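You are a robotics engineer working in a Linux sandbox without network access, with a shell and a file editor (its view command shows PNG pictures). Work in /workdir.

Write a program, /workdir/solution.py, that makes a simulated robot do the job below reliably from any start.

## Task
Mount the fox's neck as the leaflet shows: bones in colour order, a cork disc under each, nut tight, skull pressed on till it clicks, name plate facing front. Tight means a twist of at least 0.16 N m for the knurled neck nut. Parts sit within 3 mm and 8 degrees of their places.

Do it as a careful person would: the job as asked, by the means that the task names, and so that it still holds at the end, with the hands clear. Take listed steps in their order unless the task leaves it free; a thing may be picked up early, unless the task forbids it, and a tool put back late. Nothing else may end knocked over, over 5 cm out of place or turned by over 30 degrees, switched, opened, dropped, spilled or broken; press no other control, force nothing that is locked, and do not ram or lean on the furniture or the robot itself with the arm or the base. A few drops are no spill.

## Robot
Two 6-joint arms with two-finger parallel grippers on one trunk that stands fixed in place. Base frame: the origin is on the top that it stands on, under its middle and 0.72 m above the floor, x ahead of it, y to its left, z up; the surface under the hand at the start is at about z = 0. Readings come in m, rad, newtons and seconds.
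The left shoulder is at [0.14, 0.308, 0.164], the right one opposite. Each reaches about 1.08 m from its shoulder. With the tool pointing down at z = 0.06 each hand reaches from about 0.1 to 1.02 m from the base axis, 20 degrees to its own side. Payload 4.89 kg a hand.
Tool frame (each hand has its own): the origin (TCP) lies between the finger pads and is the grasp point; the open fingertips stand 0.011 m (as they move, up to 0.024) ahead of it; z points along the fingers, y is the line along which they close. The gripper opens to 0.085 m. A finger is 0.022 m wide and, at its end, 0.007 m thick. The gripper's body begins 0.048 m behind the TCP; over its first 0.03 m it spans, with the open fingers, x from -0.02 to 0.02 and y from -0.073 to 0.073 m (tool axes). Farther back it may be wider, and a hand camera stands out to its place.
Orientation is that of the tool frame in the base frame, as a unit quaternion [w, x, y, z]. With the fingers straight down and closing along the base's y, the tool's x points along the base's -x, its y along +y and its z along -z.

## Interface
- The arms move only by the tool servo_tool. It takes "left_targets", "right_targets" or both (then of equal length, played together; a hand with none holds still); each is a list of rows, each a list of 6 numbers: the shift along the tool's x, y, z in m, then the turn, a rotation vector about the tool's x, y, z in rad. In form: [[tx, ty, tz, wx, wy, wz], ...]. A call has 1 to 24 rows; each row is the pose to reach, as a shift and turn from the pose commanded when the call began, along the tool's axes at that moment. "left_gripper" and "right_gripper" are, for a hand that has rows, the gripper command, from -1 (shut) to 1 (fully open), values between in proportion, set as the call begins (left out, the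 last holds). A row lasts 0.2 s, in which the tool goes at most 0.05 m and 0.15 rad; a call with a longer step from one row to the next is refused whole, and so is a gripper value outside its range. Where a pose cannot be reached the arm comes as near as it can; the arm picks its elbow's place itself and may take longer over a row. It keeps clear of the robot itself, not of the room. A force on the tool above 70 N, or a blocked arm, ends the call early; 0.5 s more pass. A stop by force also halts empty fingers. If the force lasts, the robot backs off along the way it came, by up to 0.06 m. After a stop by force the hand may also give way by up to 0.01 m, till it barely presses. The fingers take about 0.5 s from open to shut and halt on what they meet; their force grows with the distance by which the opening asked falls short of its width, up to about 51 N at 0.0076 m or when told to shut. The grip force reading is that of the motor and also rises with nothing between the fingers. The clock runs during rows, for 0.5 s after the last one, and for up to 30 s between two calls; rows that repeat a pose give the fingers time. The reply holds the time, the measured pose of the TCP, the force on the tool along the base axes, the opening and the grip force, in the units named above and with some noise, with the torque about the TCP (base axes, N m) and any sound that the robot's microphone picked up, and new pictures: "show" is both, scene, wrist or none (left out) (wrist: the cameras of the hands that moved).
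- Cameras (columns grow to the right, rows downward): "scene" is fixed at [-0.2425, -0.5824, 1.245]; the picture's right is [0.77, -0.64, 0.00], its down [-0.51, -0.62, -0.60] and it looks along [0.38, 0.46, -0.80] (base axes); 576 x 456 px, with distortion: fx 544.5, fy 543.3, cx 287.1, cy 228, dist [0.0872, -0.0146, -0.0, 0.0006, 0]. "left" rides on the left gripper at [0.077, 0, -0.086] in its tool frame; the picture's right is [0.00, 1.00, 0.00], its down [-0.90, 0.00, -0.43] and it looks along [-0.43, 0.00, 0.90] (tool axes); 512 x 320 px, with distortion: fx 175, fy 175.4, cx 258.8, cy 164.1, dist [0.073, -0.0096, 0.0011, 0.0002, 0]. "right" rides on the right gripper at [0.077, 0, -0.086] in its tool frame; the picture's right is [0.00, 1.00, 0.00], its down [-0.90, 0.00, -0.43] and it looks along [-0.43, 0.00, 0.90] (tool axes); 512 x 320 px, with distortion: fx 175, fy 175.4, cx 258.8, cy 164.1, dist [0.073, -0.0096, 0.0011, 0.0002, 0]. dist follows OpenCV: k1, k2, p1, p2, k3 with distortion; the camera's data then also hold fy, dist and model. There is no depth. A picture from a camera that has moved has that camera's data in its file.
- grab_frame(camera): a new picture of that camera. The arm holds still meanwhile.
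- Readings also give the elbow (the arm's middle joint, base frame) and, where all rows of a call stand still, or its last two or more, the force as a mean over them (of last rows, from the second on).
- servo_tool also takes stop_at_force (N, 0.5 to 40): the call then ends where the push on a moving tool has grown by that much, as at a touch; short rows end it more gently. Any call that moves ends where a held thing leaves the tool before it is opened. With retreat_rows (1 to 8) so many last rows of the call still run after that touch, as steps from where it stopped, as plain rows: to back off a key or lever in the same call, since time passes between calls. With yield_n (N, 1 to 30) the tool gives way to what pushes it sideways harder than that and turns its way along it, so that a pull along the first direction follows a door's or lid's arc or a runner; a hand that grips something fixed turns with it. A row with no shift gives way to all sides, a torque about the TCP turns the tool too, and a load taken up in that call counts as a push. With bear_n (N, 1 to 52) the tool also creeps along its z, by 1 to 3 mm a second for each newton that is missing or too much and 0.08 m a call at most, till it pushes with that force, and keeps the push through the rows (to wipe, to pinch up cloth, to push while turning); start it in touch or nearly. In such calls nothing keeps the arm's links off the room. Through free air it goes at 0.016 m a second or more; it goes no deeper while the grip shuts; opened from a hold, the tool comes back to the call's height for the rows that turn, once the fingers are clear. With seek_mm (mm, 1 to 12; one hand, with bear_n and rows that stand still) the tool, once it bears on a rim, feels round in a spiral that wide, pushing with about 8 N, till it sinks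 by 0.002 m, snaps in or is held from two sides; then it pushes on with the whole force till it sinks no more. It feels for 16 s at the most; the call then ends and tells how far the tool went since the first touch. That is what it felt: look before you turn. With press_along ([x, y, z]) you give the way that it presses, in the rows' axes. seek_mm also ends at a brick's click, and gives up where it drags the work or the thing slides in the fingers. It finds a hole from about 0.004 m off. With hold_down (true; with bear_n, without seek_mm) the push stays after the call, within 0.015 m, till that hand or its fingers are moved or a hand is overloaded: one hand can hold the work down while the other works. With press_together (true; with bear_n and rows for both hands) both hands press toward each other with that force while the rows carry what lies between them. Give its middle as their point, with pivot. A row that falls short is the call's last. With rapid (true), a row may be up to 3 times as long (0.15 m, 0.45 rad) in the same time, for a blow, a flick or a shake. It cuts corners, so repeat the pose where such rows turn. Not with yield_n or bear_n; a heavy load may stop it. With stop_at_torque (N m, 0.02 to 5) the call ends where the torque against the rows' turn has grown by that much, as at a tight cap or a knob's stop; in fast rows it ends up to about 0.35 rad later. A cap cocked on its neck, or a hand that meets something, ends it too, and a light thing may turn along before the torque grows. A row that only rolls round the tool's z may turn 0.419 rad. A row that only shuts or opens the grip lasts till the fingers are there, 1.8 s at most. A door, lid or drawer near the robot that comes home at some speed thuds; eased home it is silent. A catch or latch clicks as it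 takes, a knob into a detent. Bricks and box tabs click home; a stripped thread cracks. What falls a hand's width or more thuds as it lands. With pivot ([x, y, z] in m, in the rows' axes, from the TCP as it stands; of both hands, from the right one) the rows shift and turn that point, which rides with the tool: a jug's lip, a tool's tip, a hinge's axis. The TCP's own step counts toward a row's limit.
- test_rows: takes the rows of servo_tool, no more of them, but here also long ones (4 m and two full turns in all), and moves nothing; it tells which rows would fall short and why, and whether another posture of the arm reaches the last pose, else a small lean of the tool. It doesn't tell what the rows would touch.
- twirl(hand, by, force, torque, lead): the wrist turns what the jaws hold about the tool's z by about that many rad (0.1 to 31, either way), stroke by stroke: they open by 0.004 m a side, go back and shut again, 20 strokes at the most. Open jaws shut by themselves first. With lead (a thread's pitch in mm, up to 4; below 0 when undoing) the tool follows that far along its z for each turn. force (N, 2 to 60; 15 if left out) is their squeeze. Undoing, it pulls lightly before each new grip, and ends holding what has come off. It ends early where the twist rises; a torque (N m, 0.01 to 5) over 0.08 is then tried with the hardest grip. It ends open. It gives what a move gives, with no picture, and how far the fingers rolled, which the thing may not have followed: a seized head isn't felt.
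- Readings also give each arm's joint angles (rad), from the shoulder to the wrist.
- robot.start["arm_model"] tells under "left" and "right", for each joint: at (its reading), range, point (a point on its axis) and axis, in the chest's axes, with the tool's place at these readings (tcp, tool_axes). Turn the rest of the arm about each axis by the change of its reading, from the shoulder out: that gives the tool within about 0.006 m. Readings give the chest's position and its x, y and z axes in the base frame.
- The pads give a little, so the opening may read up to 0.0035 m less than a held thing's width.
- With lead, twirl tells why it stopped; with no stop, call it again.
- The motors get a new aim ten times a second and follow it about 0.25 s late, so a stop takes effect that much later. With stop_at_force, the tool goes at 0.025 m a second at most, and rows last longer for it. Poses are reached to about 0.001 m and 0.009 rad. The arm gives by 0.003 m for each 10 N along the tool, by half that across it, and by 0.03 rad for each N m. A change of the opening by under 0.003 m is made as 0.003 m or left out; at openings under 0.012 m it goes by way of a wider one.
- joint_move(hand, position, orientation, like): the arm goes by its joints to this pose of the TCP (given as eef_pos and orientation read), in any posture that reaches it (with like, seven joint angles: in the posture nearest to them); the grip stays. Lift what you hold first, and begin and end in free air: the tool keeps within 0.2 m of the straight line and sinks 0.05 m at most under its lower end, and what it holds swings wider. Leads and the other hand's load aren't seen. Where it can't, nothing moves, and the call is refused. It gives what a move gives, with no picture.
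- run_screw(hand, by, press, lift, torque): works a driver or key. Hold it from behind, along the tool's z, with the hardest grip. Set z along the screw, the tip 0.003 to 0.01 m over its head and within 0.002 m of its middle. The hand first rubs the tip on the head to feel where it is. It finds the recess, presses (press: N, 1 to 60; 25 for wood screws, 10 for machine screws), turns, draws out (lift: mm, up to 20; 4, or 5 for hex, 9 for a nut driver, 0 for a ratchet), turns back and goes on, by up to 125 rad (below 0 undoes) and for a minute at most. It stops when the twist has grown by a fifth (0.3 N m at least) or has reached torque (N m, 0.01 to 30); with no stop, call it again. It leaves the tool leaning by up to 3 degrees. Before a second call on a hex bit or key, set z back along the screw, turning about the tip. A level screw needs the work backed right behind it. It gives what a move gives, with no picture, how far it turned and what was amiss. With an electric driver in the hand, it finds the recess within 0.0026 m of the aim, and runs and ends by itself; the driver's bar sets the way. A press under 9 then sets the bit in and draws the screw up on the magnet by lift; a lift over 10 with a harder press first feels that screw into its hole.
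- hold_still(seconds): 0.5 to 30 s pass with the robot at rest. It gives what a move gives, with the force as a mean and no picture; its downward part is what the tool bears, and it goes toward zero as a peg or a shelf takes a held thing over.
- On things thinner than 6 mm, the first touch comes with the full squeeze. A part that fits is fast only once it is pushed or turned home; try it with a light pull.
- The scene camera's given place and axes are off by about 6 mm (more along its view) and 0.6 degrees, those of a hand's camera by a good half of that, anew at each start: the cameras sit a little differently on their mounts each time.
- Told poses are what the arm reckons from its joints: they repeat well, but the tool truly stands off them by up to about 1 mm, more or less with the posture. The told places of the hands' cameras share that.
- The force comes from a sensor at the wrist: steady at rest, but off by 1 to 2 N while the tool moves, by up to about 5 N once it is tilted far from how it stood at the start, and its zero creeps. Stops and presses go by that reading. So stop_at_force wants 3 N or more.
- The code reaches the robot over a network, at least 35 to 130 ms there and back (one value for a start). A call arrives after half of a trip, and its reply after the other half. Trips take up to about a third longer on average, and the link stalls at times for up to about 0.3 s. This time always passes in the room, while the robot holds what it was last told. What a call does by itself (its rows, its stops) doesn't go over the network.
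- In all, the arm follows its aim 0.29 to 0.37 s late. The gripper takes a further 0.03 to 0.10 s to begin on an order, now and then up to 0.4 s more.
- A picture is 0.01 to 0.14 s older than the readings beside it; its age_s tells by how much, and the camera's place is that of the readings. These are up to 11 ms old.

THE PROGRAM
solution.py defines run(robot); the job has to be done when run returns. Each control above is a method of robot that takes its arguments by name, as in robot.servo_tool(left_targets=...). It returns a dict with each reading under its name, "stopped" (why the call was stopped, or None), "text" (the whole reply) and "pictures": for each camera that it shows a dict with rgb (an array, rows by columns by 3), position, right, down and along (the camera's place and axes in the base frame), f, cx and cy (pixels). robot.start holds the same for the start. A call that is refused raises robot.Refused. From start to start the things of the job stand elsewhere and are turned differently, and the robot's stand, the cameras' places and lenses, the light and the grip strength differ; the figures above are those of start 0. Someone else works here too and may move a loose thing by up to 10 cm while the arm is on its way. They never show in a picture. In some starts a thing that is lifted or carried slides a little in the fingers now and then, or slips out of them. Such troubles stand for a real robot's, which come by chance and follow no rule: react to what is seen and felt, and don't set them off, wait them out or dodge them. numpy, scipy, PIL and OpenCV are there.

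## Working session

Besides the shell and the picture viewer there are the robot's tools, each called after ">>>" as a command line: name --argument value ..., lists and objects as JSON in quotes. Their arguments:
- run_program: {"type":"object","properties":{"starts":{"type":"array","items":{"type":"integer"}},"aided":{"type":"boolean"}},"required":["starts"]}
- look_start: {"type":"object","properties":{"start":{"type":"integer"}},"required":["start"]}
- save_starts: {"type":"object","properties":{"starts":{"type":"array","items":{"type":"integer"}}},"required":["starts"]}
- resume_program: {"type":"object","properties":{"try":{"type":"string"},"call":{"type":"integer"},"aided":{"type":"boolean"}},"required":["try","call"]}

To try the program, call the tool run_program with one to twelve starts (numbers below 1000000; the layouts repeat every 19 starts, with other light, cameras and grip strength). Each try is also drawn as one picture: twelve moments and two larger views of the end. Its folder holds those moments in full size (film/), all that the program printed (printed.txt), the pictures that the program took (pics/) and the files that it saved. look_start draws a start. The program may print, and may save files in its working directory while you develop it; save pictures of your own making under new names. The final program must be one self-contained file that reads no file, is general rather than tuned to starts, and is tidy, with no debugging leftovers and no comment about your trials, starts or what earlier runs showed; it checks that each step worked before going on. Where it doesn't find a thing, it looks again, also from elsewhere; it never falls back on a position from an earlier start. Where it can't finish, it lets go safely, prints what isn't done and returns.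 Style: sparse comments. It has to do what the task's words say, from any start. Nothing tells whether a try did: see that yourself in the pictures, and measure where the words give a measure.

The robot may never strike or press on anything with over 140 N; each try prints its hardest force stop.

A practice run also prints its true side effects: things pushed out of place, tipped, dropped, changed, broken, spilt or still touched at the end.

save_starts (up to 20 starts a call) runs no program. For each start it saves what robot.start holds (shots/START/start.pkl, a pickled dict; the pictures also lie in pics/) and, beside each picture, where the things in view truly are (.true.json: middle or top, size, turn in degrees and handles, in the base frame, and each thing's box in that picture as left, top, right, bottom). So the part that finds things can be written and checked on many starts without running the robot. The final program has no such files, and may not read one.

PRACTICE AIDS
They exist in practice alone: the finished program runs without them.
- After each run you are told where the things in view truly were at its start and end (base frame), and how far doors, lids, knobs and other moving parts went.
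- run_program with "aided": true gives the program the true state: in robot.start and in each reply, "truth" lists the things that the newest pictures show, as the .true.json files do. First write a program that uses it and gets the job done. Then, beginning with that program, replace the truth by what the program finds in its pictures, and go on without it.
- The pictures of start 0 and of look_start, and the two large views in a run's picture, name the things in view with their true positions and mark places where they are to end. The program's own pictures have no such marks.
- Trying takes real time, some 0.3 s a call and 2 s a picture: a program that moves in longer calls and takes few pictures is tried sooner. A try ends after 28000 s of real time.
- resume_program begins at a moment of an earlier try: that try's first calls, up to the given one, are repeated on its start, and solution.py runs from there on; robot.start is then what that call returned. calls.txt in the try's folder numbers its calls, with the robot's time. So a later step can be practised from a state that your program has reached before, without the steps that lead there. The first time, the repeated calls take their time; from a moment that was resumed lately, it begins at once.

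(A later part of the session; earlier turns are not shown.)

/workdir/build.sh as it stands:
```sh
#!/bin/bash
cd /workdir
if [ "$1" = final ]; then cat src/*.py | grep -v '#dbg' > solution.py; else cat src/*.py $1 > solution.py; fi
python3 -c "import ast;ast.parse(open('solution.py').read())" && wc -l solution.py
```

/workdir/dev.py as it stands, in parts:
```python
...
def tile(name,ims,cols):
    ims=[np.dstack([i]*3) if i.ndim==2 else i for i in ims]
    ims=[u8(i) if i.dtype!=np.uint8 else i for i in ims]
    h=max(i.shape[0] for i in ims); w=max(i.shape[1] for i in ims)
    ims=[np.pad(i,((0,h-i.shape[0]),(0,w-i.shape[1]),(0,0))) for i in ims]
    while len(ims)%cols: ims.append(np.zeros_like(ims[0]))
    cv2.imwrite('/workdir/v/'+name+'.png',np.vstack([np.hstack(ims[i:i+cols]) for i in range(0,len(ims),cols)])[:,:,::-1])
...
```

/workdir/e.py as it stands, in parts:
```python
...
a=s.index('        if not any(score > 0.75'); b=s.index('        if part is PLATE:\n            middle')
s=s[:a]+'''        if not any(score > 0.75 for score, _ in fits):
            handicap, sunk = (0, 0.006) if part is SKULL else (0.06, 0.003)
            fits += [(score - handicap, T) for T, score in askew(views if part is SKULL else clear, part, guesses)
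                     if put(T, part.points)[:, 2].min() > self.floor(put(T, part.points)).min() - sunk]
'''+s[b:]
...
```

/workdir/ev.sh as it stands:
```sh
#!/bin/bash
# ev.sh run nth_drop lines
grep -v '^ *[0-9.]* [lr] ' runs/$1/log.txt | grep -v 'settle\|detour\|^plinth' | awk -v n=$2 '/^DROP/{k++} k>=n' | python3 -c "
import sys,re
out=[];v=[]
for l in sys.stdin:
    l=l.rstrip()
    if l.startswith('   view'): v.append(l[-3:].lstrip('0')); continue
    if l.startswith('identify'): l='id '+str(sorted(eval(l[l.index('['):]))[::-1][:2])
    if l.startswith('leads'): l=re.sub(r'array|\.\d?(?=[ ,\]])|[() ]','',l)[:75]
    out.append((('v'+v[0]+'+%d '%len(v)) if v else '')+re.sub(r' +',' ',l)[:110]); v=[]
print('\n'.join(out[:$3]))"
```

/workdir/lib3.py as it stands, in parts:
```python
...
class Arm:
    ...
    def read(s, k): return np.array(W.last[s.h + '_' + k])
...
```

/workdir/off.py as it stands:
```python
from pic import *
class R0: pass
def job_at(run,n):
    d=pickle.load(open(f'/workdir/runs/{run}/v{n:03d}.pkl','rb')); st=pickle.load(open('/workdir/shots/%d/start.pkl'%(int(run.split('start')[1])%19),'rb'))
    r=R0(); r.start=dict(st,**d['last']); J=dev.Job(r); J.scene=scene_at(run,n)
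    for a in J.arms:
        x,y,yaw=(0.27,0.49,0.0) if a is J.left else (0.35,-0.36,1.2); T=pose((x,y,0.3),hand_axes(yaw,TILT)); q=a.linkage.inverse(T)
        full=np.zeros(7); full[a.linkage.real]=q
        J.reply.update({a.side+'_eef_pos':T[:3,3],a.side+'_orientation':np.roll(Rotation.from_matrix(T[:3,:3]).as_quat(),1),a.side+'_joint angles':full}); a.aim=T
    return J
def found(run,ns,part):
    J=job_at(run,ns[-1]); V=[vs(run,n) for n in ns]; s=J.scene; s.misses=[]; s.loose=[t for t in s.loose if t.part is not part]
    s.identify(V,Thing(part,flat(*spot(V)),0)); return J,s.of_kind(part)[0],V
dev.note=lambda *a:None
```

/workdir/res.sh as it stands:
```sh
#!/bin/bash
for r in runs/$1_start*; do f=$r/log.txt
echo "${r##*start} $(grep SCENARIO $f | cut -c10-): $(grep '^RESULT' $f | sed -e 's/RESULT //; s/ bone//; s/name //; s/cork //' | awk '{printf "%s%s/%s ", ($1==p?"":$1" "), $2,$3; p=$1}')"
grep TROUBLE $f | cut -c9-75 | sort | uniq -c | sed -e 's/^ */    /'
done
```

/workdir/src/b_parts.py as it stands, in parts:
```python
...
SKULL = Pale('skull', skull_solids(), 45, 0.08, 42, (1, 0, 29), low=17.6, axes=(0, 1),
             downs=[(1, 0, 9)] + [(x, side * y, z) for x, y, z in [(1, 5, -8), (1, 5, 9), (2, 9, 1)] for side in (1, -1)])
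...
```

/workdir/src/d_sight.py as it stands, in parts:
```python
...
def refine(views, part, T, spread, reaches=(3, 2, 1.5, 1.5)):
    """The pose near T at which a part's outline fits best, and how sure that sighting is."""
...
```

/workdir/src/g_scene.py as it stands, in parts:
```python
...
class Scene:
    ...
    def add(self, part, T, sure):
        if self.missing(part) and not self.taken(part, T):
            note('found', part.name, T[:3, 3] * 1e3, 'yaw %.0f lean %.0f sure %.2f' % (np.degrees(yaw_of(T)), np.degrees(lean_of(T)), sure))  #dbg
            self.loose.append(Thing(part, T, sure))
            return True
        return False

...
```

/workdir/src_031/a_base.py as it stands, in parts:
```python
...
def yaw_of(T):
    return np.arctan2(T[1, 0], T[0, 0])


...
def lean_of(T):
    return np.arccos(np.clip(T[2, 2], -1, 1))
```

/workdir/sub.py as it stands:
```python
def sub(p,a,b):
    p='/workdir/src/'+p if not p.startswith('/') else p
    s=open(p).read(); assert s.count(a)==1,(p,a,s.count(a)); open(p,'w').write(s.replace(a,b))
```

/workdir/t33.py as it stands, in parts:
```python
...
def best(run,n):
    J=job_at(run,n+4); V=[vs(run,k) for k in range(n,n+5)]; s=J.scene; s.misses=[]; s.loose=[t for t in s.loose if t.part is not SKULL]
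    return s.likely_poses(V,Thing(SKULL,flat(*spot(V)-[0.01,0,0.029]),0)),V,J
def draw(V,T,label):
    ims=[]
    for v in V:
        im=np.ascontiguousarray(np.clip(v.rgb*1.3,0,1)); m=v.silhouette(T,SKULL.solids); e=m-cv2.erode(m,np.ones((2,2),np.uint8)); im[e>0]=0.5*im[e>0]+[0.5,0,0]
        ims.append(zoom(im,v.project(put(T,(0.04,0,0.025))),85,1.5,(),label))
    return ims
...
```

```bash
cd /workdir; ./res.sh 038 | head -30; cat scen3.py
```

```text
134 2: skull 0/758 
    1 late
135 1: skull 1/81 1/459 1/87 3/428 1/82 
    2 it slipped out of the fingers 
136 0: skull 1/436 1/369 1/170 1/82 1/81 
137 3: skull 2/357 4/392 1/184 1/185 
    3 it slipped out of the fingers 
    1 the left arm did not get where it should 


import os
PLANS = [
 ('collar', 'disc2', 'purple', 'nut', '~teal'),
 ('name', 'disc5', 'pink', '~nut'),
 ('disc1', 'blue', 'red', 'skull', '~collar'),
 ('collar', 'teal', 'disc8', 'nut', '~red'),
 ('name', 'green', 'disc3', '~purple'),
 ('yellow', 'orange', 'disc4', 'disc6', 'skull', '~pink'),
 ('collar', 'purple', 'disc7', 'nut', '~plinth'),
 ('name', 'blue', 'skull', '~yellow'),
 ('disc1', 'disc2', 'teal', 'red', '~nut'),
 ('green', 'pink', 'nut', 'skull', '~collar'),
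 ('name', 'collar', 'disc8', '~orange'),
 ('yellow', 'purple', 'disc5', 'nut', '~plinth'),
]
_send, _take, _persist = Arm.send, Handler.take, Job.persist
Arm.drop_in = None
def send(self, poses, opening=None, **options):
    if self.part and self.drop_in is not None and not options:
        if self.drop_in < len(poses):
            k, self.drop_in = self.drop_in, None
            if k: _send(self, poses[:k], opening)
            closed, part, self.part = self.opening, self.part, None
            note('DROP', part.name, self.part_pose[:3, 3] * 1e3)
            _send(self, poses[k:k + 2], min(self.grasp.width + 0.008, OPEN))
            T = self.part_pose
            _send(self, [self.aim] * 2, closed)
            self.cell.scene.note_slip(part, T)
            raise Trouble('it slipped out of the fingers')
        self.drop_in -= len(poses)
    return _send(self, poses, opening, **options)
def key_of(J, part):
    return 'disc%d' % (1 + sum(t.part is DISC for t in J.scene.mounted)) if part is DISC else part.name.split()[0]
def take(self, thing, arm, grasp):
    key = key_of(self, thing.part); arm.drop_in = None
    if key in self.plan: arm.drop_in = int(self.rng.integers(3, 8) if self.rng.random() < 0.5 else self.rng.integers(8, 20))
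    done = _take(self, thing, arm, grasp) if key not in self.plan else take_once(self, thing, arm, grasp, key)
    return done
def take_once(self, thing, arm, grasp, key):
    self.plan.remove(key); done = _take(self, thing, arm, grasp)
    if not done: self.plan.append(key); arm.drop_in = None
    return done
def persist(self, number):
    part = STEPS[number]; key = '~' + key_of(self, part); s = self.scene
    if key in self.plan and number: stale(self, part, key)
    if '~plinth' in self.plan and number == 4:
        self.plan.remove('~plinth'); D = flat(*self.rng.uniform(-0.03, 0.03, 2), 0, self.rng.uniform(-0.1, 0.1))
        s.plinth = s.plinth @ D; note('STALE plinth', D[:2, 3] * 1e3)
        for a in self.arms: a.plinth = a.plinth @ D
    return _persist(self, number)
def stale(self, part, key):
    self.plan.remove(key); s = self.scene
    for t in s.of_kind(part):
        for _ in range(300):
            a = self.rng.uniform(0, 7); T = moved(t.T, np.r_[np.cos(a), np.sin(a), 0] * self.rng.uniform(0.04, 0.1)) @ flat(0, 0, 0, self.rng.uniform(-0.5, 0.5))
            if covers(s.board, BOARD_HALF - 0.02, T[:3, 3]) and s.obstacles([t]).distance(carried(T, part_balls(part))) > 0.008:
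                note('STALE', part.name, t.T[:3, 3] * 1e3, T[:3, 3] * 1e3); t.T = T; break
_prepare = Cell.prepare
def prepare(self):
    _prepare(self)
    if '~collar' in self.plan: stale(self, COLLAR, '~collar')
Arm.send, Handler.take, Job.persist, Cell.prepare = send, take, persist, prepare
def run(robot):
    n = None
    for i in range(99):
        try: os.mkdir(f'/workdir/scen_slots/{i}'); n = i; break
        except FileExistsError: pass
        except OSError: break
    seed = int(abs(robot.start['right_eef_pos'][0]) * 1e4 + abs(robot.start['right_eef_pos'][2]) * 1e7)
    if n is None: n = seed
    J = Job(robot); J.plan = list(PLANS[n % len(PLANS)]); J.rng = np.random.default_rng(seed + n); note('SCENARIO', n, J.plan)
    J.run()
```

```bash
cd /workdir; ./ev.sh 038_start134 1 30; echo; grep -B9 -A5 'passed its limit' runs/038_start137/log.txt | cut -c1-125; grep -B3 SHORT runs/038_start137/log.txt | cut -c1-160
```

```text
DROP skull [354.7 121.8 254.8]
v15+5 id [(0.37, 32), (0.37, 0)]
v20+4 leads[0.36,[193,409,9],0.34,[447,144,12],0.33,[449,153,57],0,[468,408,0],0.
v24+5 id [(0.34, 150), (0.33, 150)]
v29+5 id [(0.39, 133), (0.39, 133)]
v34+5 id [(0.38, 133), (0.28, 40)]
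v39+4 leads[0,[454,138,12],0.38,[455,147,57],0.33,[398,422,48],0.32,[210,419,57],
v43+5 id [(0.35, 133), (0.27, 96)]
v48+5 id [(0.23, 0), (0.22, 150)]
v53+5 id [(0.32, 32), (0.29, 150)]
found skull [456.6 119. 9. ] yaw 83 lean 0 sure 0.00
v58+5 id [(0.24, 96), (0.24, 96)]
v63+4 leads[0.31,[280,422,57],0.29,[285,413,9],0.28,[512,433,0],0.26,[324,-449,9]
v67+5 id [(0.32, 150), (0.3, 150)]
v72+5 id [(0.28, 150), (0.28, 32)]
v77+5 id [(0.34, 150), (0.33, 173)]
v82+1 TROUBLE late
RESULT skull 0 758

1084.3 l 18 T [313.9 441.6 252.4] e [-0.5 -0.3  0.1] F [-1.6  0.3 -1.9] w 85.3
1086.4 l 7 T [269.4 489.1 300.6] e [-0.6 -0.9  0.6] F [-2.2  0.6 -1.8] w 85.3
lay ready skull left of 40 width 34.4
1091.4 l 19 T [366.2 138.  128.3] e [ 0.3  0.2 -0.4] F [ 0.8  0.5 -0.5] w 85.3
   view v099
take skull [340.2 138.8  38. ] [39.6 52.2 62.7] yaw 1.38 tilt 0.00
1092.8 l 3 T [366.  139.1 103.6] e [ 0.2  0.4 -0.1] F [ 0.4  0.4 -0.3] w 45.1
1094.9 l 7 T [366.2 139.   76.3] e [ 0.3  0.1 -0.4] F [-0.1  0.4 -0.5] w 45.1 4
1096.6 l 5 T [366.4 139.1  68.8] e [0.5 0.2 0.1] F [ 0.1 -0.1 -0.4] w 45.1 4
1097.6 l 3 T [366.9 138.9  72.6] e [1.  0.  3.9] F [1.  0.9 1.2] w 34.0 stops so far: 1, the hardest at 70 N stopped in row 2
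1099.9 l 8 P [341.  138.4  98.1] e [-0.1 -0.2  0. ] F [ 0.3  0.  -1.4] w 34.0 stops so far: 1, the hardest at 70 N
put down skull [209.3 -14.4  14.2] yaw -133 lean 8
detour 3 [221.8 -27.3 113.4]
1106.6 l 24 P [330.8  70.2 220.3] e [ 0.5 -1.   0.1] F [ 0.1 -0.1 -1.3] w 34.0 stops so far: 1, the hardest at 70 N
1110.5 l 16 P [238.2  -2.7  95. ] e [ 0.1 -0.2  0.1] F [-1.9  0.8 -2.1] w 34.0 stops so far: 1, the hardest at 70 N
 353.1 l 3 T [344.9 -89.6  51.8] e [ 0.5 -0.1  0.4] F [-0.2  0.8 -0.4] w 15.1
 354.6 l 3 T [344.9 -89.6  51.7] e [ 0.5 -0.1  0.3] F [-0.2  0.7 -0.2] w 42.4
 355.8 l 5 T [ 324.6 -100.4   65.1] e [ 26.3  13.5 -16.1] F [ 0.2  0.8 -0.4] w 42.4
SHORT 33.609667774965345 0.0038970575963312077 [ 1.2  0.6  1.8  2.2  2.6 -1.3]
```

```bash
cd /workdir && cat > t37.py <<'E'
from t33 import *
f,V,J=best('038_start134',29); T=f[0][1]; print([round(float(s),2) for s,_ in f[:4]],T[:3,3]*1e3,np.degrees(yaw_of(T)),np.degrees(lean_of(T)),[round(float(refine([v],SKULL,T,[1e-5]*6,(1.5,))[1]),2) for v in V])
tile('c',draw(V,T,'134'),5)
E
python3 t37.py 2>&1 | head; grep -B12 SHORT runs/038_start137/log.txt | cut -c1-160 | head -10
```

```text
[0.39, 0.39, 0.39, 0.29] [469.21 143.41  58.6 ] 82.41657518191144 133.554818095412 [0.36, 0.22, 0.36, 0.59, 0.35]
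 341.9 l 17 T [485.3 188.8 171. ] e [ 0.4  0.4 -1. ] F [-1.4  0.5 -0.9] w 85.3
 344.8 l 11 T [344.2 -89.2 109.4] e [ 1.8  0.6 -2. ] F [ 0.2  0.9 -0.3] w 85.3
 345.9 l 2 T [342.8 -89.6 111.8] e [0.4 0.2 0.4] F [ 0.6  0.9 -0.5] w 85.3
   view v035
doubt nut [423.4 -17.8   9. ] 0.11
take skull [435.7 -41.3  57. ] [-41.9 168.7   2.3] yaw -2.66 tilt 1.05
 347.7 l 3 T [344.3 -89.5  87.2] e [-0.1  0.1  0.8] F [-0.5  1.1 -0.1] w 42.4
 349.8 l 7 T [344.4 -89.3  59.6] e [ 0.   0.2 -0.1] F [-0.2  0.   0.3] w 42.0 4
 351.6 l 6 T [344.9 -89.7  51.8] e [ 0.5 -0.2  0.4] F [ 0.   0.5 -0.3] w 42.4 4
 353.1 l 3 T [344.9 -89.6  51.8] e [ 0.5 -0.1  0.4] F [-0.2  0.8 -0.4] w 15.1
```

View /workdir/v/c.png

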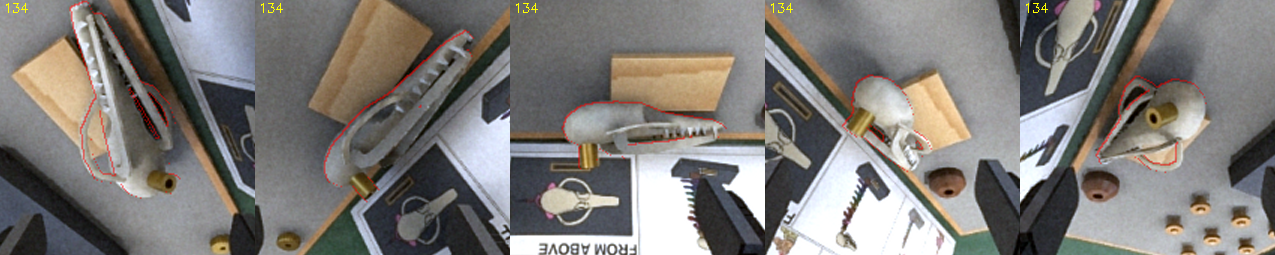

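```bash
cd /workdir && python3 -c "
from sub import sub
sub('g_scene.py','handicap, sunk = (0, 0.006) if part is SKULL else (0.06, 0.003)','bias, sunk = (0.05, 0.006) if part is SKULL else (-0.06, 0.003)')
sub('g_scene.py','score - handicap','score + bias')"; cp -r src src_038; ./build.sh final; python3 - <<'E'
import ast,re,collections
s=open('/workdir/solution.py').read(); t=ast.parse(s)
words=collections.Counter(re.findall(r'[A-Za-z_]\w*',s))
names=set()
for n in ast.walk(t):
    if isinstance(n,(ast.FunctionDef,ast.ClassDef)): names.add(n.name)
    if isinstance(n,ast.Name) and isinstance(n.ctx,ast.Store): names.add(n.id)
    if isinstance(n,ast.Attribute) and isinstance(n.ctx,ast.Store): names.add(n.attr)
    if isinstance(n,ast.arg): names.add(n.arg)
print('once:',[n for n in names if words[n]<2])
import builtins
imp={'copy','itertools','cv2','np','Rotation'}
print('undefined:',{n.id for n in ast.walk(t) if isinstance(n,ast.Name)}-names-imp-set(dir(builtins)))
for f in ast.walk(t):
    if isinstance(f,ast.FunctionDef):
        st={n.id for n in ast.walk(f) if isinstance(n,ast.Name) and isinstance(n.ctx,ast.Store)}|{a.arg for a in f.args.args}
        ld={n.id for n in ast.walk(f) if isinstance(n,ast.Name) and isinstance(n.ctx,ast.Load)}
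        if st-ld-{'_','self'}: print(f.name,st-ld-{'_','self'})
print('long',[(i+1,len(l)) for i,l in enumerate(s.split('\n')) if len(l)>122])
E
grep -n 'note(\|dbg\|pickle\|open(\|truth' solution.py; grep -n '#' solution.py | cut -c1-150; sed -n '/^def finger_lines/,/^# What is where/p' solution.py
```

```text
2088 solution.py
once: []
undefined: set()
colour_fit {'rgb'}
long [(141, 126), (261, 123)]
95:# Shapes of the things, as unions of convex solids.
279:# What a thing waits on: how high it holds the thing above the board, and its shape.
282:# On the plinth, from the middle of its top; its front is toward -x.
306:# Pictures and the fitting of shapes to them.
485:# Finding things.
772:# The arms' kinematics and the room they need.
942:# Moving one arm.
1149:# What is where.
1156:# The leaflet leans back from the board's far edge.
1220:        # The plinth and the board are taken a little low, so that the fingers may work on their tops.
1340:        # Glare or other things spoil some of the views.
1384:# Ways to hold a thing and to lay it down.
1386:TILT = 0.87  # The lean at which the hand and its camera pass beside the rod.
1429:        # A bone's body stands out above all wings, and the plate's top above the plinth.
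1458:# Looking about with both arms.
1460:# Camera places (x, y, z, tilt) from which an arm looks the table over; y is toward its own side.
1596:# Picking things up and putting them down.
1796:# The job.
1800:# The skull's top and the underside of its jaw, from its seat, before it has clicked home.
1886:            # The rod fits only this far between fingers that point straight down.
1993:        # A harder push may slide the pads, and the loose skull nods forward unless its snout is propped.
def finger_lines():
    """The sharp edges of the fully open pads, in the tool's frame."""
    points, ways = [], []
    for side in (1, -1):
        for a, b, count in [((8, 42.6, 10.7), (-8, 42.6, 10.7), 12), ((-10.2, 42.6, 5), (-10.2, 42.6, -24), 30),
                            ((-10.2, 43.6, -26.3), (-10.2, 46.1, -26.3), 4)]:
            a, b = np.array([a, b]) * [MM, side * MM, MM]
            points.append(np.linspace(a, b, count))
            ways.append(np.tile((a - b) * side, (count, 1)))
    return np.concatenate(points), np.concatenate(ways)


def through(view, mount, T):
    """The pose at which T would appear if the camera sat on its mount with another offset."""
    return view.T @ inv(view.told @ nudged(np.eye(4), mount)) @ T


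def rough_mount(views):
    """The camera's shift on its mount, from where the open fingers appear."""
    def fall(shift):
        _, uv, normal, _, _ = edge_set(views[0], None, finger_lines(),
                                       lambda x: through(views[0], x, views[0].tool), shift)
        both = np.array([uv - 1.5 * normal, uv + 1.5 * normal])
        return sum(np.clip(np.diff(sample(grey, both), axis=0), -0.1, 0.15).sum() for grey in greys)

    greys = [view.rgb.mean(2) for view in views]
    across, along = np.arange(-6, 6.1, 1.5) * MM, np.arange(-10, 10.1, 2.5) * MM
    shift = max((np.r_[shift, 0, 0, 0] for shift in itertools.product(across, across, along)), key=fall)
    return fit(lambda x: [finger_edges(view, x) for view in views], MOUNT_SPREAD, (3, 3, 2, 2, 1.5, 1.5), shift)[0]


def slot_edges(view, placed, x):
    return [edge_set(view, image, outline(view, placed(x), [solid]), placed, x)
            for image, solid in ((view.warmth, SLOT_FRAME), (-view.warmth, SLOT_MOUTH))]


def rod_edges(view, placed, x, lowest):
    points, ways = outline(view, placed(x), [block(0.0035, 0.0035, 0.12, SQUARE_LENGTH, ROD_FOOT[:2])])
    sides = (np.abs(ways[:, 2]) > 0.01) & (points[:, 2] > lowest)
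    return edge_set(view, -view.rgb.mean(2), (points[sides], ways[sides]), placed, x, 0.5)


def finger_edges(view, x):
    return edge_set(view, -view.rgb.mean(2), finger_lines(), lambda y: through(view, y[:6], view.tool), x, 0.5)


def calibrate(far_views, close_views, mount, plinth, stack_height):
    """Fits the camera's offset to the fingers, and with it the plinth to its outline, then its slot, then its rod."""
    def edges(x, stage):
        for view in far_views + close_views:
            def placed(y, view=view):
                return through(view, y[:6], nudged(plinth, y[6:]))

            yield finger_edges(view, x)
            yield edge_set(view, PLINTH.contrast(view), outline(view, placed(x), PLINTH.solids), placed, x,
                           0.05 if stage else 0.2)
            if stage > 0:
                yield from slot_edges(view, placed, x)
            if stage > 1 and view in close_views:
                yield rod_edges(view, placed, x, stack_height)

    x, spread = np.r_[mount, np.zeros(6)], MOUNT_SPREAD + [0.008, 0.008, 0.0005, 0, 0, 0.05]
    for stage, reaches in enumerate([(8, 6, 4, 3, 2), (3, 2, 2), (4, 3, 2, 1.5, 1.5)]):
        x, share = fit(lambda y: edges(y, stage), spread, reaches, x)
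    return x[:6], nudged(plinth, x[6:]), share


def sight_slot(views, plinth):
    """The plinth's pose as these views show it at the slot."""
    def placed(x):
        return nudged(plinth, x, SLOT_FLOOR)

    x, share = fit(lambda x: [edges for view in views for edges in slot_edges(view, placed, x)],
                   [0.002, 0.002, 0, 0, 0, 0.01], (3, 2, 1.5, 1.5))
    return placed(x), share


# The arms' kinematics and the room they need.

def hand_axes(yaw, tilt):
    """Fingers down, leaning by tilt with the wrist toward yaw; the camera is then on top."""
    return rot((0, 0, yaw)) @ rot((0, tilt, 0)) @ np.diag([-1.0, 1.0, -1.0])


def angle(axis, u, v):
    return np.arctan2(axis @ np.cross(u, v), u @ v - (axis @ u) * (axis @ v))


def beads(a, b, radius, count):
    return np.c_[np.linspace(a, b, count), np.full(count, radius)]


def hand_balls(width):
    """Balls (x, y, z, radius) that cover the gripper and its camera, in the tool's frame."""
    end, y = fingertip(width), width / 2
    half = [beads((x, y + 0.0035, end - 0.0035), (x, y + 0.0035, end - 0.03), 0.0035, 4) for x in (-0.0075, 0, 0.0075)]
    half += [beads((0, y + 0.009, end - 0.014), (0, y + 0.012, end - 0.032), 0.008, 3),
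             beads((0, y + 0.018, end - 0.055), (0, 0.04, -0.075), 0.018, 3),
             beads((0, 0.016, -0.068), (-0.036, 0.014, -0.11), 0.02, 3),
             beads((0.085, 0.01, -0.092), (0.085, 0.01, -0.106), 0.011, 2),
             beads((0.064, 0.008, -0.1), (0.04, 0.008, -0.12), 0.018, 2)]
    half = np.concatenate(half)
    return np.r_[half, half * [1, -1, 1, 1], beads((0, 0, -0.1), (0, 0, -0.19), 0.04, 4)]


HAND_BALLS = len(hand_balls(0.04))


def part_balls(part):
    bounds = [(solid.min(0), solid.max(0)) for solid in part.solids]
    return np.array([[*(low + high) / 2, (high - low).max() / 2] for low, high in bounds])


def carried(T, balls):
    return np.c_[put(T, balls[:, :3]), balls[:, 3]]


def between(balls, others):
    return (norm(balls[:, None, :3] - others[:, :3]) - balls[:, None, 3] - others[:, 3]).min()


class Boxes:
    """Obstacles, as the bounding boxes of posed solids."""

    def __init__(self, shapes):
        frames, halves = [], []
        for T, solids in shapes:
            for solid in solids:
                frames.append(inv(T @ pose((solid.min(0) + solid.max(0)) / 2)))
                halves.append(np.ptp(solid, axis=0) / 2)
        self.frames, self.halves = np.array(frames), np.array(halves)

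    def distance(self, balls):
        local = (self.frames[:, :3, :3] @ balls[:, :3].T + self.frames[:, :3, 3:]).transpose(0, 2, 1)
        return (norm(np.maximum(np.abs(local) - self.halves[:, None], 0)) - balls[:, 3]).min()

    def reach(self, point):
        return self.distance(np.array([[*point, 0]]))


class Linkage:
    """A six-joint arm whose second to fourth axes are parallel; it keeps the posture it starts in."""

    def __init__(self, model, chest):
        self.real = norm(np.array(model['axis'])) > 0.5
        self.zero = np.array(model['at'])[self.real]
        self.low, self.high = np.array(model['range'])[self.real].T
        axes = np.array(model['axis'])[self.real] @ chest[:3, :3].T
        self.axes = axes / norm(axes)[:, None]
        self.points = p = put(chest, np.array(model['point'])[self.real])
        self.tool = chest @ pose(model['tcp'], rot(rotvec(np.array(model['tool_axes']).T)))
        self.wrist = p[5] + self.axes[5] * ((p[4] - p[5]) @ self.axes[5])
        upper_end = p[2] + self.axes[1] * ((p[1] - p[2]) @ self.axes[1])
        self.links = [beads(p[0] - 0.12 * UP, p[0], 0.07, 3), beads(p[1], upper_end, 0.06, 8),
                      np.r_[beads(p[2], p[3], 0.045, 9), [[*p[2], 0.07]]],
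                      beads(p[3], p[4], 0.056, 3), beads(p[4], self.wrist, 0.056, 3)[1:]]

    def frames(self, q):
        T, frames = np.eye(4), []
        for axis, point, turn in zip(self.axes, self.points, q - self.zero):
            R = rot(axis * turn)
            T = T @ pose(point - R @ point, R)
            frames.append(T)
        return frames

    def forward(self, q):
        return self.frames(q)[-1] @ self.tool

    def jacobian(self, q, point):
        frames = self.frames(q)
        axes = np.array([T[:3, :3] @ axis for T, axis in zip(frames, self.axes)])
        points = np.array([put(T, p) for T, p in zip(frames, self.points)])
        return np.r_[np.cross(axes, point - points).T, axes.T]

    def inverse(self, T):
        """The joint angles for a tool pose, or None where it is out of reach."""
        a, p, n = self.axes, self.points, self.axes[1]
        D = T @ inv(self.tool)
        out, offset = put(D, self.wrist) - p[0], (self.wrist - p[0]) @ n
        ahead = np.cross(n, a[0]) * np.sign(np.cross(n, a[0]) @ (self.wrist - p[0]))
        span = out @ out - (out @ a[0]) ** 2 - offset ** 2
        if span < 0.1 ** 2:
            return None
        base = angle(a[0], offset * n + np.sqrt(span) * ahead, out)
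        D = pose(p[0], rot(-base * a[0])) @ pose(-p[0]) @ D
        last = D[:3, :3] @ a[5]
        fifth = np.cross(n, last) * np.sign(np.cross(n, a[5]) @ a[4])
        if norm(fifth) < 0.3:
            return None
        fifth /= norm(fifth)
        pitch = angle(n, a[4], fifth)
        goal = put(D, self.wrist) + rot(n * pitch) @ (p[3] - self.wrist)
        upper, fore, whole = (v - n * (v @ n) for v in (p[2] - p[1], p[3] - p[2], goal - p[1]))
        bend = (whole @ whole - upper @ upper - fore @ fore) / (2 * norm(upper) * norm(fore))
        if abs(bend) > 0.97:
            return None
        elbow = np.arccos(bend) * np.sign(angle(n, upper, fore)) - angle(n, upper, fore)
        shoulder = angle(n, upper + rot(n * elbow) @ fore, whole)
        q = self.zero + [base, shoulder, elbow * np.sign(a[2] @ n), (pitch - shoulder - elbow) * np.sign(a[3] @ n),
                         angle(fifth, rot(n * pitch) @ a[5], last), angle(last, fifth, D[:3, :3] @ a[4])]
        middle = (self.low + self.high) / 2
        q = middle + wrap(q - middle)
        return q if (q > self.low + 0.04).all() and (q < self.high - 0.04).all() else None

    def keeps_posture(self, q):
        again = self.inverse(self.forward(q))
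        return again is not None and np.abs(again - q).max() < 0.05

    def balls(self, q, hand):
        frames = self.frames(q)
        return [carried(T, link) for T, link in zip(frames, self.links)] + [carried(frames[5] @ self.tool, hand)]

    def room(self, q, hand, boxes, other_arm):
        """The least distance from the moving parts of the arm to anything else."""
        links = self.balls(q, hand)
        moving, wrist = np.concatenate(links[1:]), np.concatenate(links[3:5])
        lowest = moving[:, 2] - moving[:, 3]
        bulky = (moving[:, 3] > 0.01) & (np.arange(len(moving)) < len(moving) - len(hand) + HAND_BALLS)
        return min(boxes.distance(moving), boxes.distance(links[2]) - 0.03, boxes.distance(wrist) - 0.018,
                   lowest[bulky].min() - BOARD_TOP, lowest.min() + 0.008, between(moving, other_arm) - 0.02,
                   between(links[5], links[2]), between(np.concatenate(links[3:]), np.concatenate(links[:2])) - 0.027)


def sweep(a, b):
    return np.linspace(a, b, int(np.abs(b - a).max() / 0.03) + 2)


def detour(first, last, free):
    """The corners of a free way between two sets of joint angles, from a tree grown at each end; or None."""
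    def grow(tree, goal):
        branch = min(tree, key=lambda corners: norm(corners[-1] - goal))
        tree.append(branch + list(itertools.takewhile(free, sweep(branch[-1], goal)[1:]))[-1:])
        return tree[-1]

    chance, trees = np.random.default_rng(0), ([[first]], [[last]])
    for side in (0, 1) * 120:
        here = grow(trees[side], trees[side][chance.integers(len(trees[side]))][-1] + chance.normal(0, 0.3, 6))
        there = grow(trees[1 - side], here[-1])
        if np.allclose(here[-1], there[-1]):
            ahead, corners = (there + here[::-1] if side else here + there[::-1])[1:], [first]
            while ahead:
                k = next(k for k in reversed(range(len(ahead))) if not k or all(map(free, sweep(corners[-1], ahead[k]))))
                corners, ahead = corners + [ahead[k]], ahead[k + 1:]
            return corners
    return None


# Moving one arm.

OPEN = 0.085
JOINT_STEP = np.radians(0.1)
CAMERA = np.array([0.076, 0.0, -0.086])


def camera_at(point, yaw, tilt):
    return pose(point, hand_axes(yaw, tilt)) @ pose(-CAMERA)


class Arm:
    def __init__(self, cell, side):
        self.cell, self.side = cell, side
        chest = pose(cell.reply['chest position'], np.array(cell.reply['chest axes']).T)
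        self.linkage = Linkage(cell.reply['arm_model'][side], chest)
        self.aim, self.opening = self.pose, OPEN
        self.mount, self.board_colour = np.zeros(6), np.full(3, 0.4)
        self.part = self.grasp = self.in_hand = self.plinth = None

    def reading(self, name):
        return np.array(self.cell.reply[f'{self.side}_{name}'], float)

    @property
    def pose(self):
        q = self.reading('orientation')
        return pose(self.reading('eef_pos'), Rotation.from_quat(np.roll(q, -1)).as_matrix())

    @property
    def joints(self):
        return self.reading('joint angles')[self.linkage.real]

    @property
    def force(self):
        return self.reading('contact_force')

    @property
    def twist(self):
        return self.reading('wrist_torque')[2]

    @property
    def part_pose(self):
        return self.pose @ self.in_hand

    def corrected(self, view):
        return view.correct(nudged(np.eye(4), self.mount), self.board_colour, self.cell.scene)

    def look(self):
        frame = self.cell.robot.grab_frame(camera=self.side)
        return self.corrected(View(frame['pictures'][self.side], self.pose, float(self.reading('gripper_width'))))

    def send(self, poses, opening=None, **options):
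        """One call of servo_tool. Returns why it was stopped, if it was."""
        steps = [inv(self.aim) @ T for T in poses]
        options[self.side + '_targets'] = [np.r_[T[:3, 3], rotvec(T[:3, :3])].tolist() for T in steps]
        if opening is not None:
            self.opening = float(np.clip(opening, 0, OPEN))
            options[self.side + '_gripper'] = 2 * self.opening / OPEN - 1
        reply = self.cell.reply = self.cell.robot.servo_tool(**options)
        self.cell.clicked |= any(line.startswith('heard') and 'snap' in line for line in reply['text'].split('\n'))
        if "on the row's line" in reply['text']:
            way = poses[-1][:3, 3] - self.aim[:3, 3]
            self.aim = blend(self.aim, poses[-1], (self.pose - self.aim)[:3, 3] @ way / max(way @ way, 1e-9))
        else:
            self.aim = self.pose if reply['stopped'] or 'bear_n' in options else poses[-1]
        if self.part and not self.has_part():
            part, self.part = self.part, None
            self.cell.scene.note_slip(part, self.part_pose)
            raise Trouble('it slipped out of the fingers')
        return reply['stopped']

    def has_part(self):
        return 'left the tool' not in self.cell.reply['text'] and self.reading('gripper_width') > self.opening + 0.0015

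    def follow(self, poses, opening=None, step=0.04, **options):
        """Goes through poses by straight lines; returns why it was stopped, if it was."""
        rows = []
        for A, B in zip([self.aim] + poses, poses):
            distance, turn = gap(A, B)
            count = int(max(distance / step, turn / 0.125)) + 1
            rows += [blend(A, B, (i + 1) / count) for i in range(count)]
        rows.append(rows[-1])
        while rows:
            far = [gap(self.aim, T)[1] > 1.8 for T in rows[:24]] + [True]
            count = max(far.index(True), 1)
            stopped = self.send(rows[:count], opening, **options)
            if stopped:
                return stopped
            rows, opening = rows[count:], None
        return None

    def try_move(self, poses, opening=None, step=0.04):
        """A move through free air; returns whether the arm got there."""
        if self.follow(poses, opening, step):
            raise Missed(f'the {self.side} arm met something')
        distance, turn = gap(self.pose, poses[-1])
        arrived = distance < 0.012 and turn < 0.06
        close = distance < 0.002 and turn < 0.012
        self.aim = blend(self.aim, self.pose, 0.35) if close else self.pose
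        if arrived and not close:
            self.follow(poses[-1:])
        return arrived

    def move(self, *poses, opening=None, step=0.04):
        if not self.try_move(list(poses), opening, step):
            raise Trouble(f'the {self.side} arm did not get where it should')

    def feel(self, shift, force, step=0.005):
        """A slow straight move that ends at a touch; returns whether it touched."""
        return bool(self.follow([moved(self.aim, shift)], step=max(step, norm(shift) / 22), stop_at_force=force))

    def seek(self, force, radius):
        """Bears down with the held part and feels round for the place where it sinks."""
        self.send([self.aim] * 3, bear_n=force, seek_mm=radius / MM)

    def grip(self, opening):
        self.send([self.aim] * 3, opening)

    def twirl(self, turns, torque):
        """Turns what lies between the fingers along its thread; returns whether it grew tight."""
        self.cell.reply = self.cell.robot.twirl(hand=self.side, by=2 * np.pi * turns, force=15, torque=torque,
                                                lead=np.sign(turns) * THREAD_PITCH / MM)
        self.aim = self.pose
        return bool(self.cell.reply['stopped'])

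    def withdraw(self):
        """Backs the fingers away from what is between them."""
        self.move(self.aim @ pose((0, 0, -0.02)), self.aim @ pose((0, 0, -0.06)), step=0.02)

    def release(self):
        self.part = None
        self.grip(max(self.opening, self.grasp.opening))
        self.withdraw()

    def settle(self, part_pose):
        """Brings the held part to a pose more exactly, by whole steps of the joints' encoders."""
        choices = np.array(list(itertools.product((0, 1, -1, 2, -2), repeat=6)))
        weights = 1 / np.array([0.00015, 0.00015, 0.001, 0.005, 0.005, 0.008])
        for _ in range(3):
            now = self.part_pose
            error = np.r_[part_pose[:3, 3] - now[:3, 3], rotvec(part_pose[:3, :3] @ now[:3, :3].T)]
            if norm(error[:2]) < 0.0003 and np.abs(error * weights)[2:].max() < 2:
                break
            J = self.linkage.jacobian(self.joints, now[:3, 3]) * JOINT_STEP
            steps = choices + np.round(np.linalg.solve(J, error))
            best = steps[np.argmin(norm((steps @ J.T - error) * weights) ** 2 + 0.3 * np.count_nonzero(steps, 1))]
            q = self.joints
            change = inv(self.linkage.forward(q)) @ self.linkage.forward(q + best * JOINT_STEP)
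            self.follow([self.aim @ change])

    def balls(self, opening=None):
        balls = hand_balls(self.opening if opening is None else opening)
        return np.r_[balls, carried(self.in_hand, part_balls(self.part))] if self.part else balls

    def measurer(self, without=()):
        """A function that tells how much room the arm has at some joint angles."""
        other = next(arm for arm in self.cell.arms if arm is not self)
        other_balls = np.concatenate(other.linkage.balls(other.joints, other.balls()))
        boxes = self.cell.scene.obstacles(without)
        return lambda q, balls: -1 if q is None else self.linkage.room(q, balls, boxes, other_balls)

    def route(self, goal, opening=None):
        """Poses that lead to a goal as directly as the things around allow, or None."""
        room, balls = self.measurer(), self.balls(max(self.opening, opening or 0))
        first, last = self.joints, self.linkage.inverse(goal)
        at_first, at_last = room(first, balls), room(last, balls)
        if at_last < 0.001:
            return None

        def free(q, margin=0.007):
            away = norm(q - first)
            least = min(margin, max(min(at_first, at_last) - 0.002, 0), at_first - 0.002 + 0.03 * away)
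            return room(q, balls) >= least and (away < 0.15 or self.linkage.keeps_posture(q))

        def upright(T, height, margin=0.007):
            """Joint angles at the top of a free upright line over a pose, or None."""
            line = [self.linkage.inverse(moved(T, UP * rise)) for rise in np.linspace(0, max(height - T[2, 3], 0), 6)]
            return line[-1] if all(q is not None and free(q, margin) for q in line[1:]) else None

        clear = self.aim[2, 3] + 0.03 * (at_first < 0)
        for margin, height in itertools.product((0.02, 0.007), (0, 0.15, 0.22, 0.3, 0.36, 0.44)):
            corners = upright(self.aim, max(height, clear), margin), upright(goal, height, margin)
            if all(q is not None for q in corners) and all(free(q, margin) for q in sweep(*corners[::-1])):
                return self.strides(corners) + [goal]
        top = upright(self.aim, clear)
        corners = detour(first if top is None else top, last, free)
        return corners and self.strides(corners) + [goal]

    def strides(self, corners):
        """Tool poses along straight sweeps of the joints, each about one row from the last."""
        route = []
        for a, b in zip(corners, corners[1:]):
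            poses = [self.linkage.forward(q) for q in sweep(a, b)]
            ends = np.cumsum([0] + [max(d / 0.039, t / 0.12) for d, t in map(gap, poses, poses[1:])])
            shares = np.interp(np.linspace(0, ends[-1], int(ends[-1] * 1.05) + 2), ends, np.linspace(0, 1, len(ends)))
            route += [self.linkage.forward(a + share * (b - a)) for share in shares]
        return route

    def try_travel(self, goal, opening=None):
        route = self.route(goal, opening)
        return bool(route) and self.try_move(route, opening)

    def travel(self, goal, opening=None):
        if not self.try_travel(goal, opening):
            raise Trouble(f'the {self.side} arm finds no free way')


# What is where.
```

```bash
cd /workdir && ./build.sh final && wc -l solution.py && diff -r src src_038 | head; python -c "import ast;ast.parse(open('solution.py').read())"; grep -n "open(\|dbg" solution.py | head
```

```text
2088 solution.py
2088 solution.py
```

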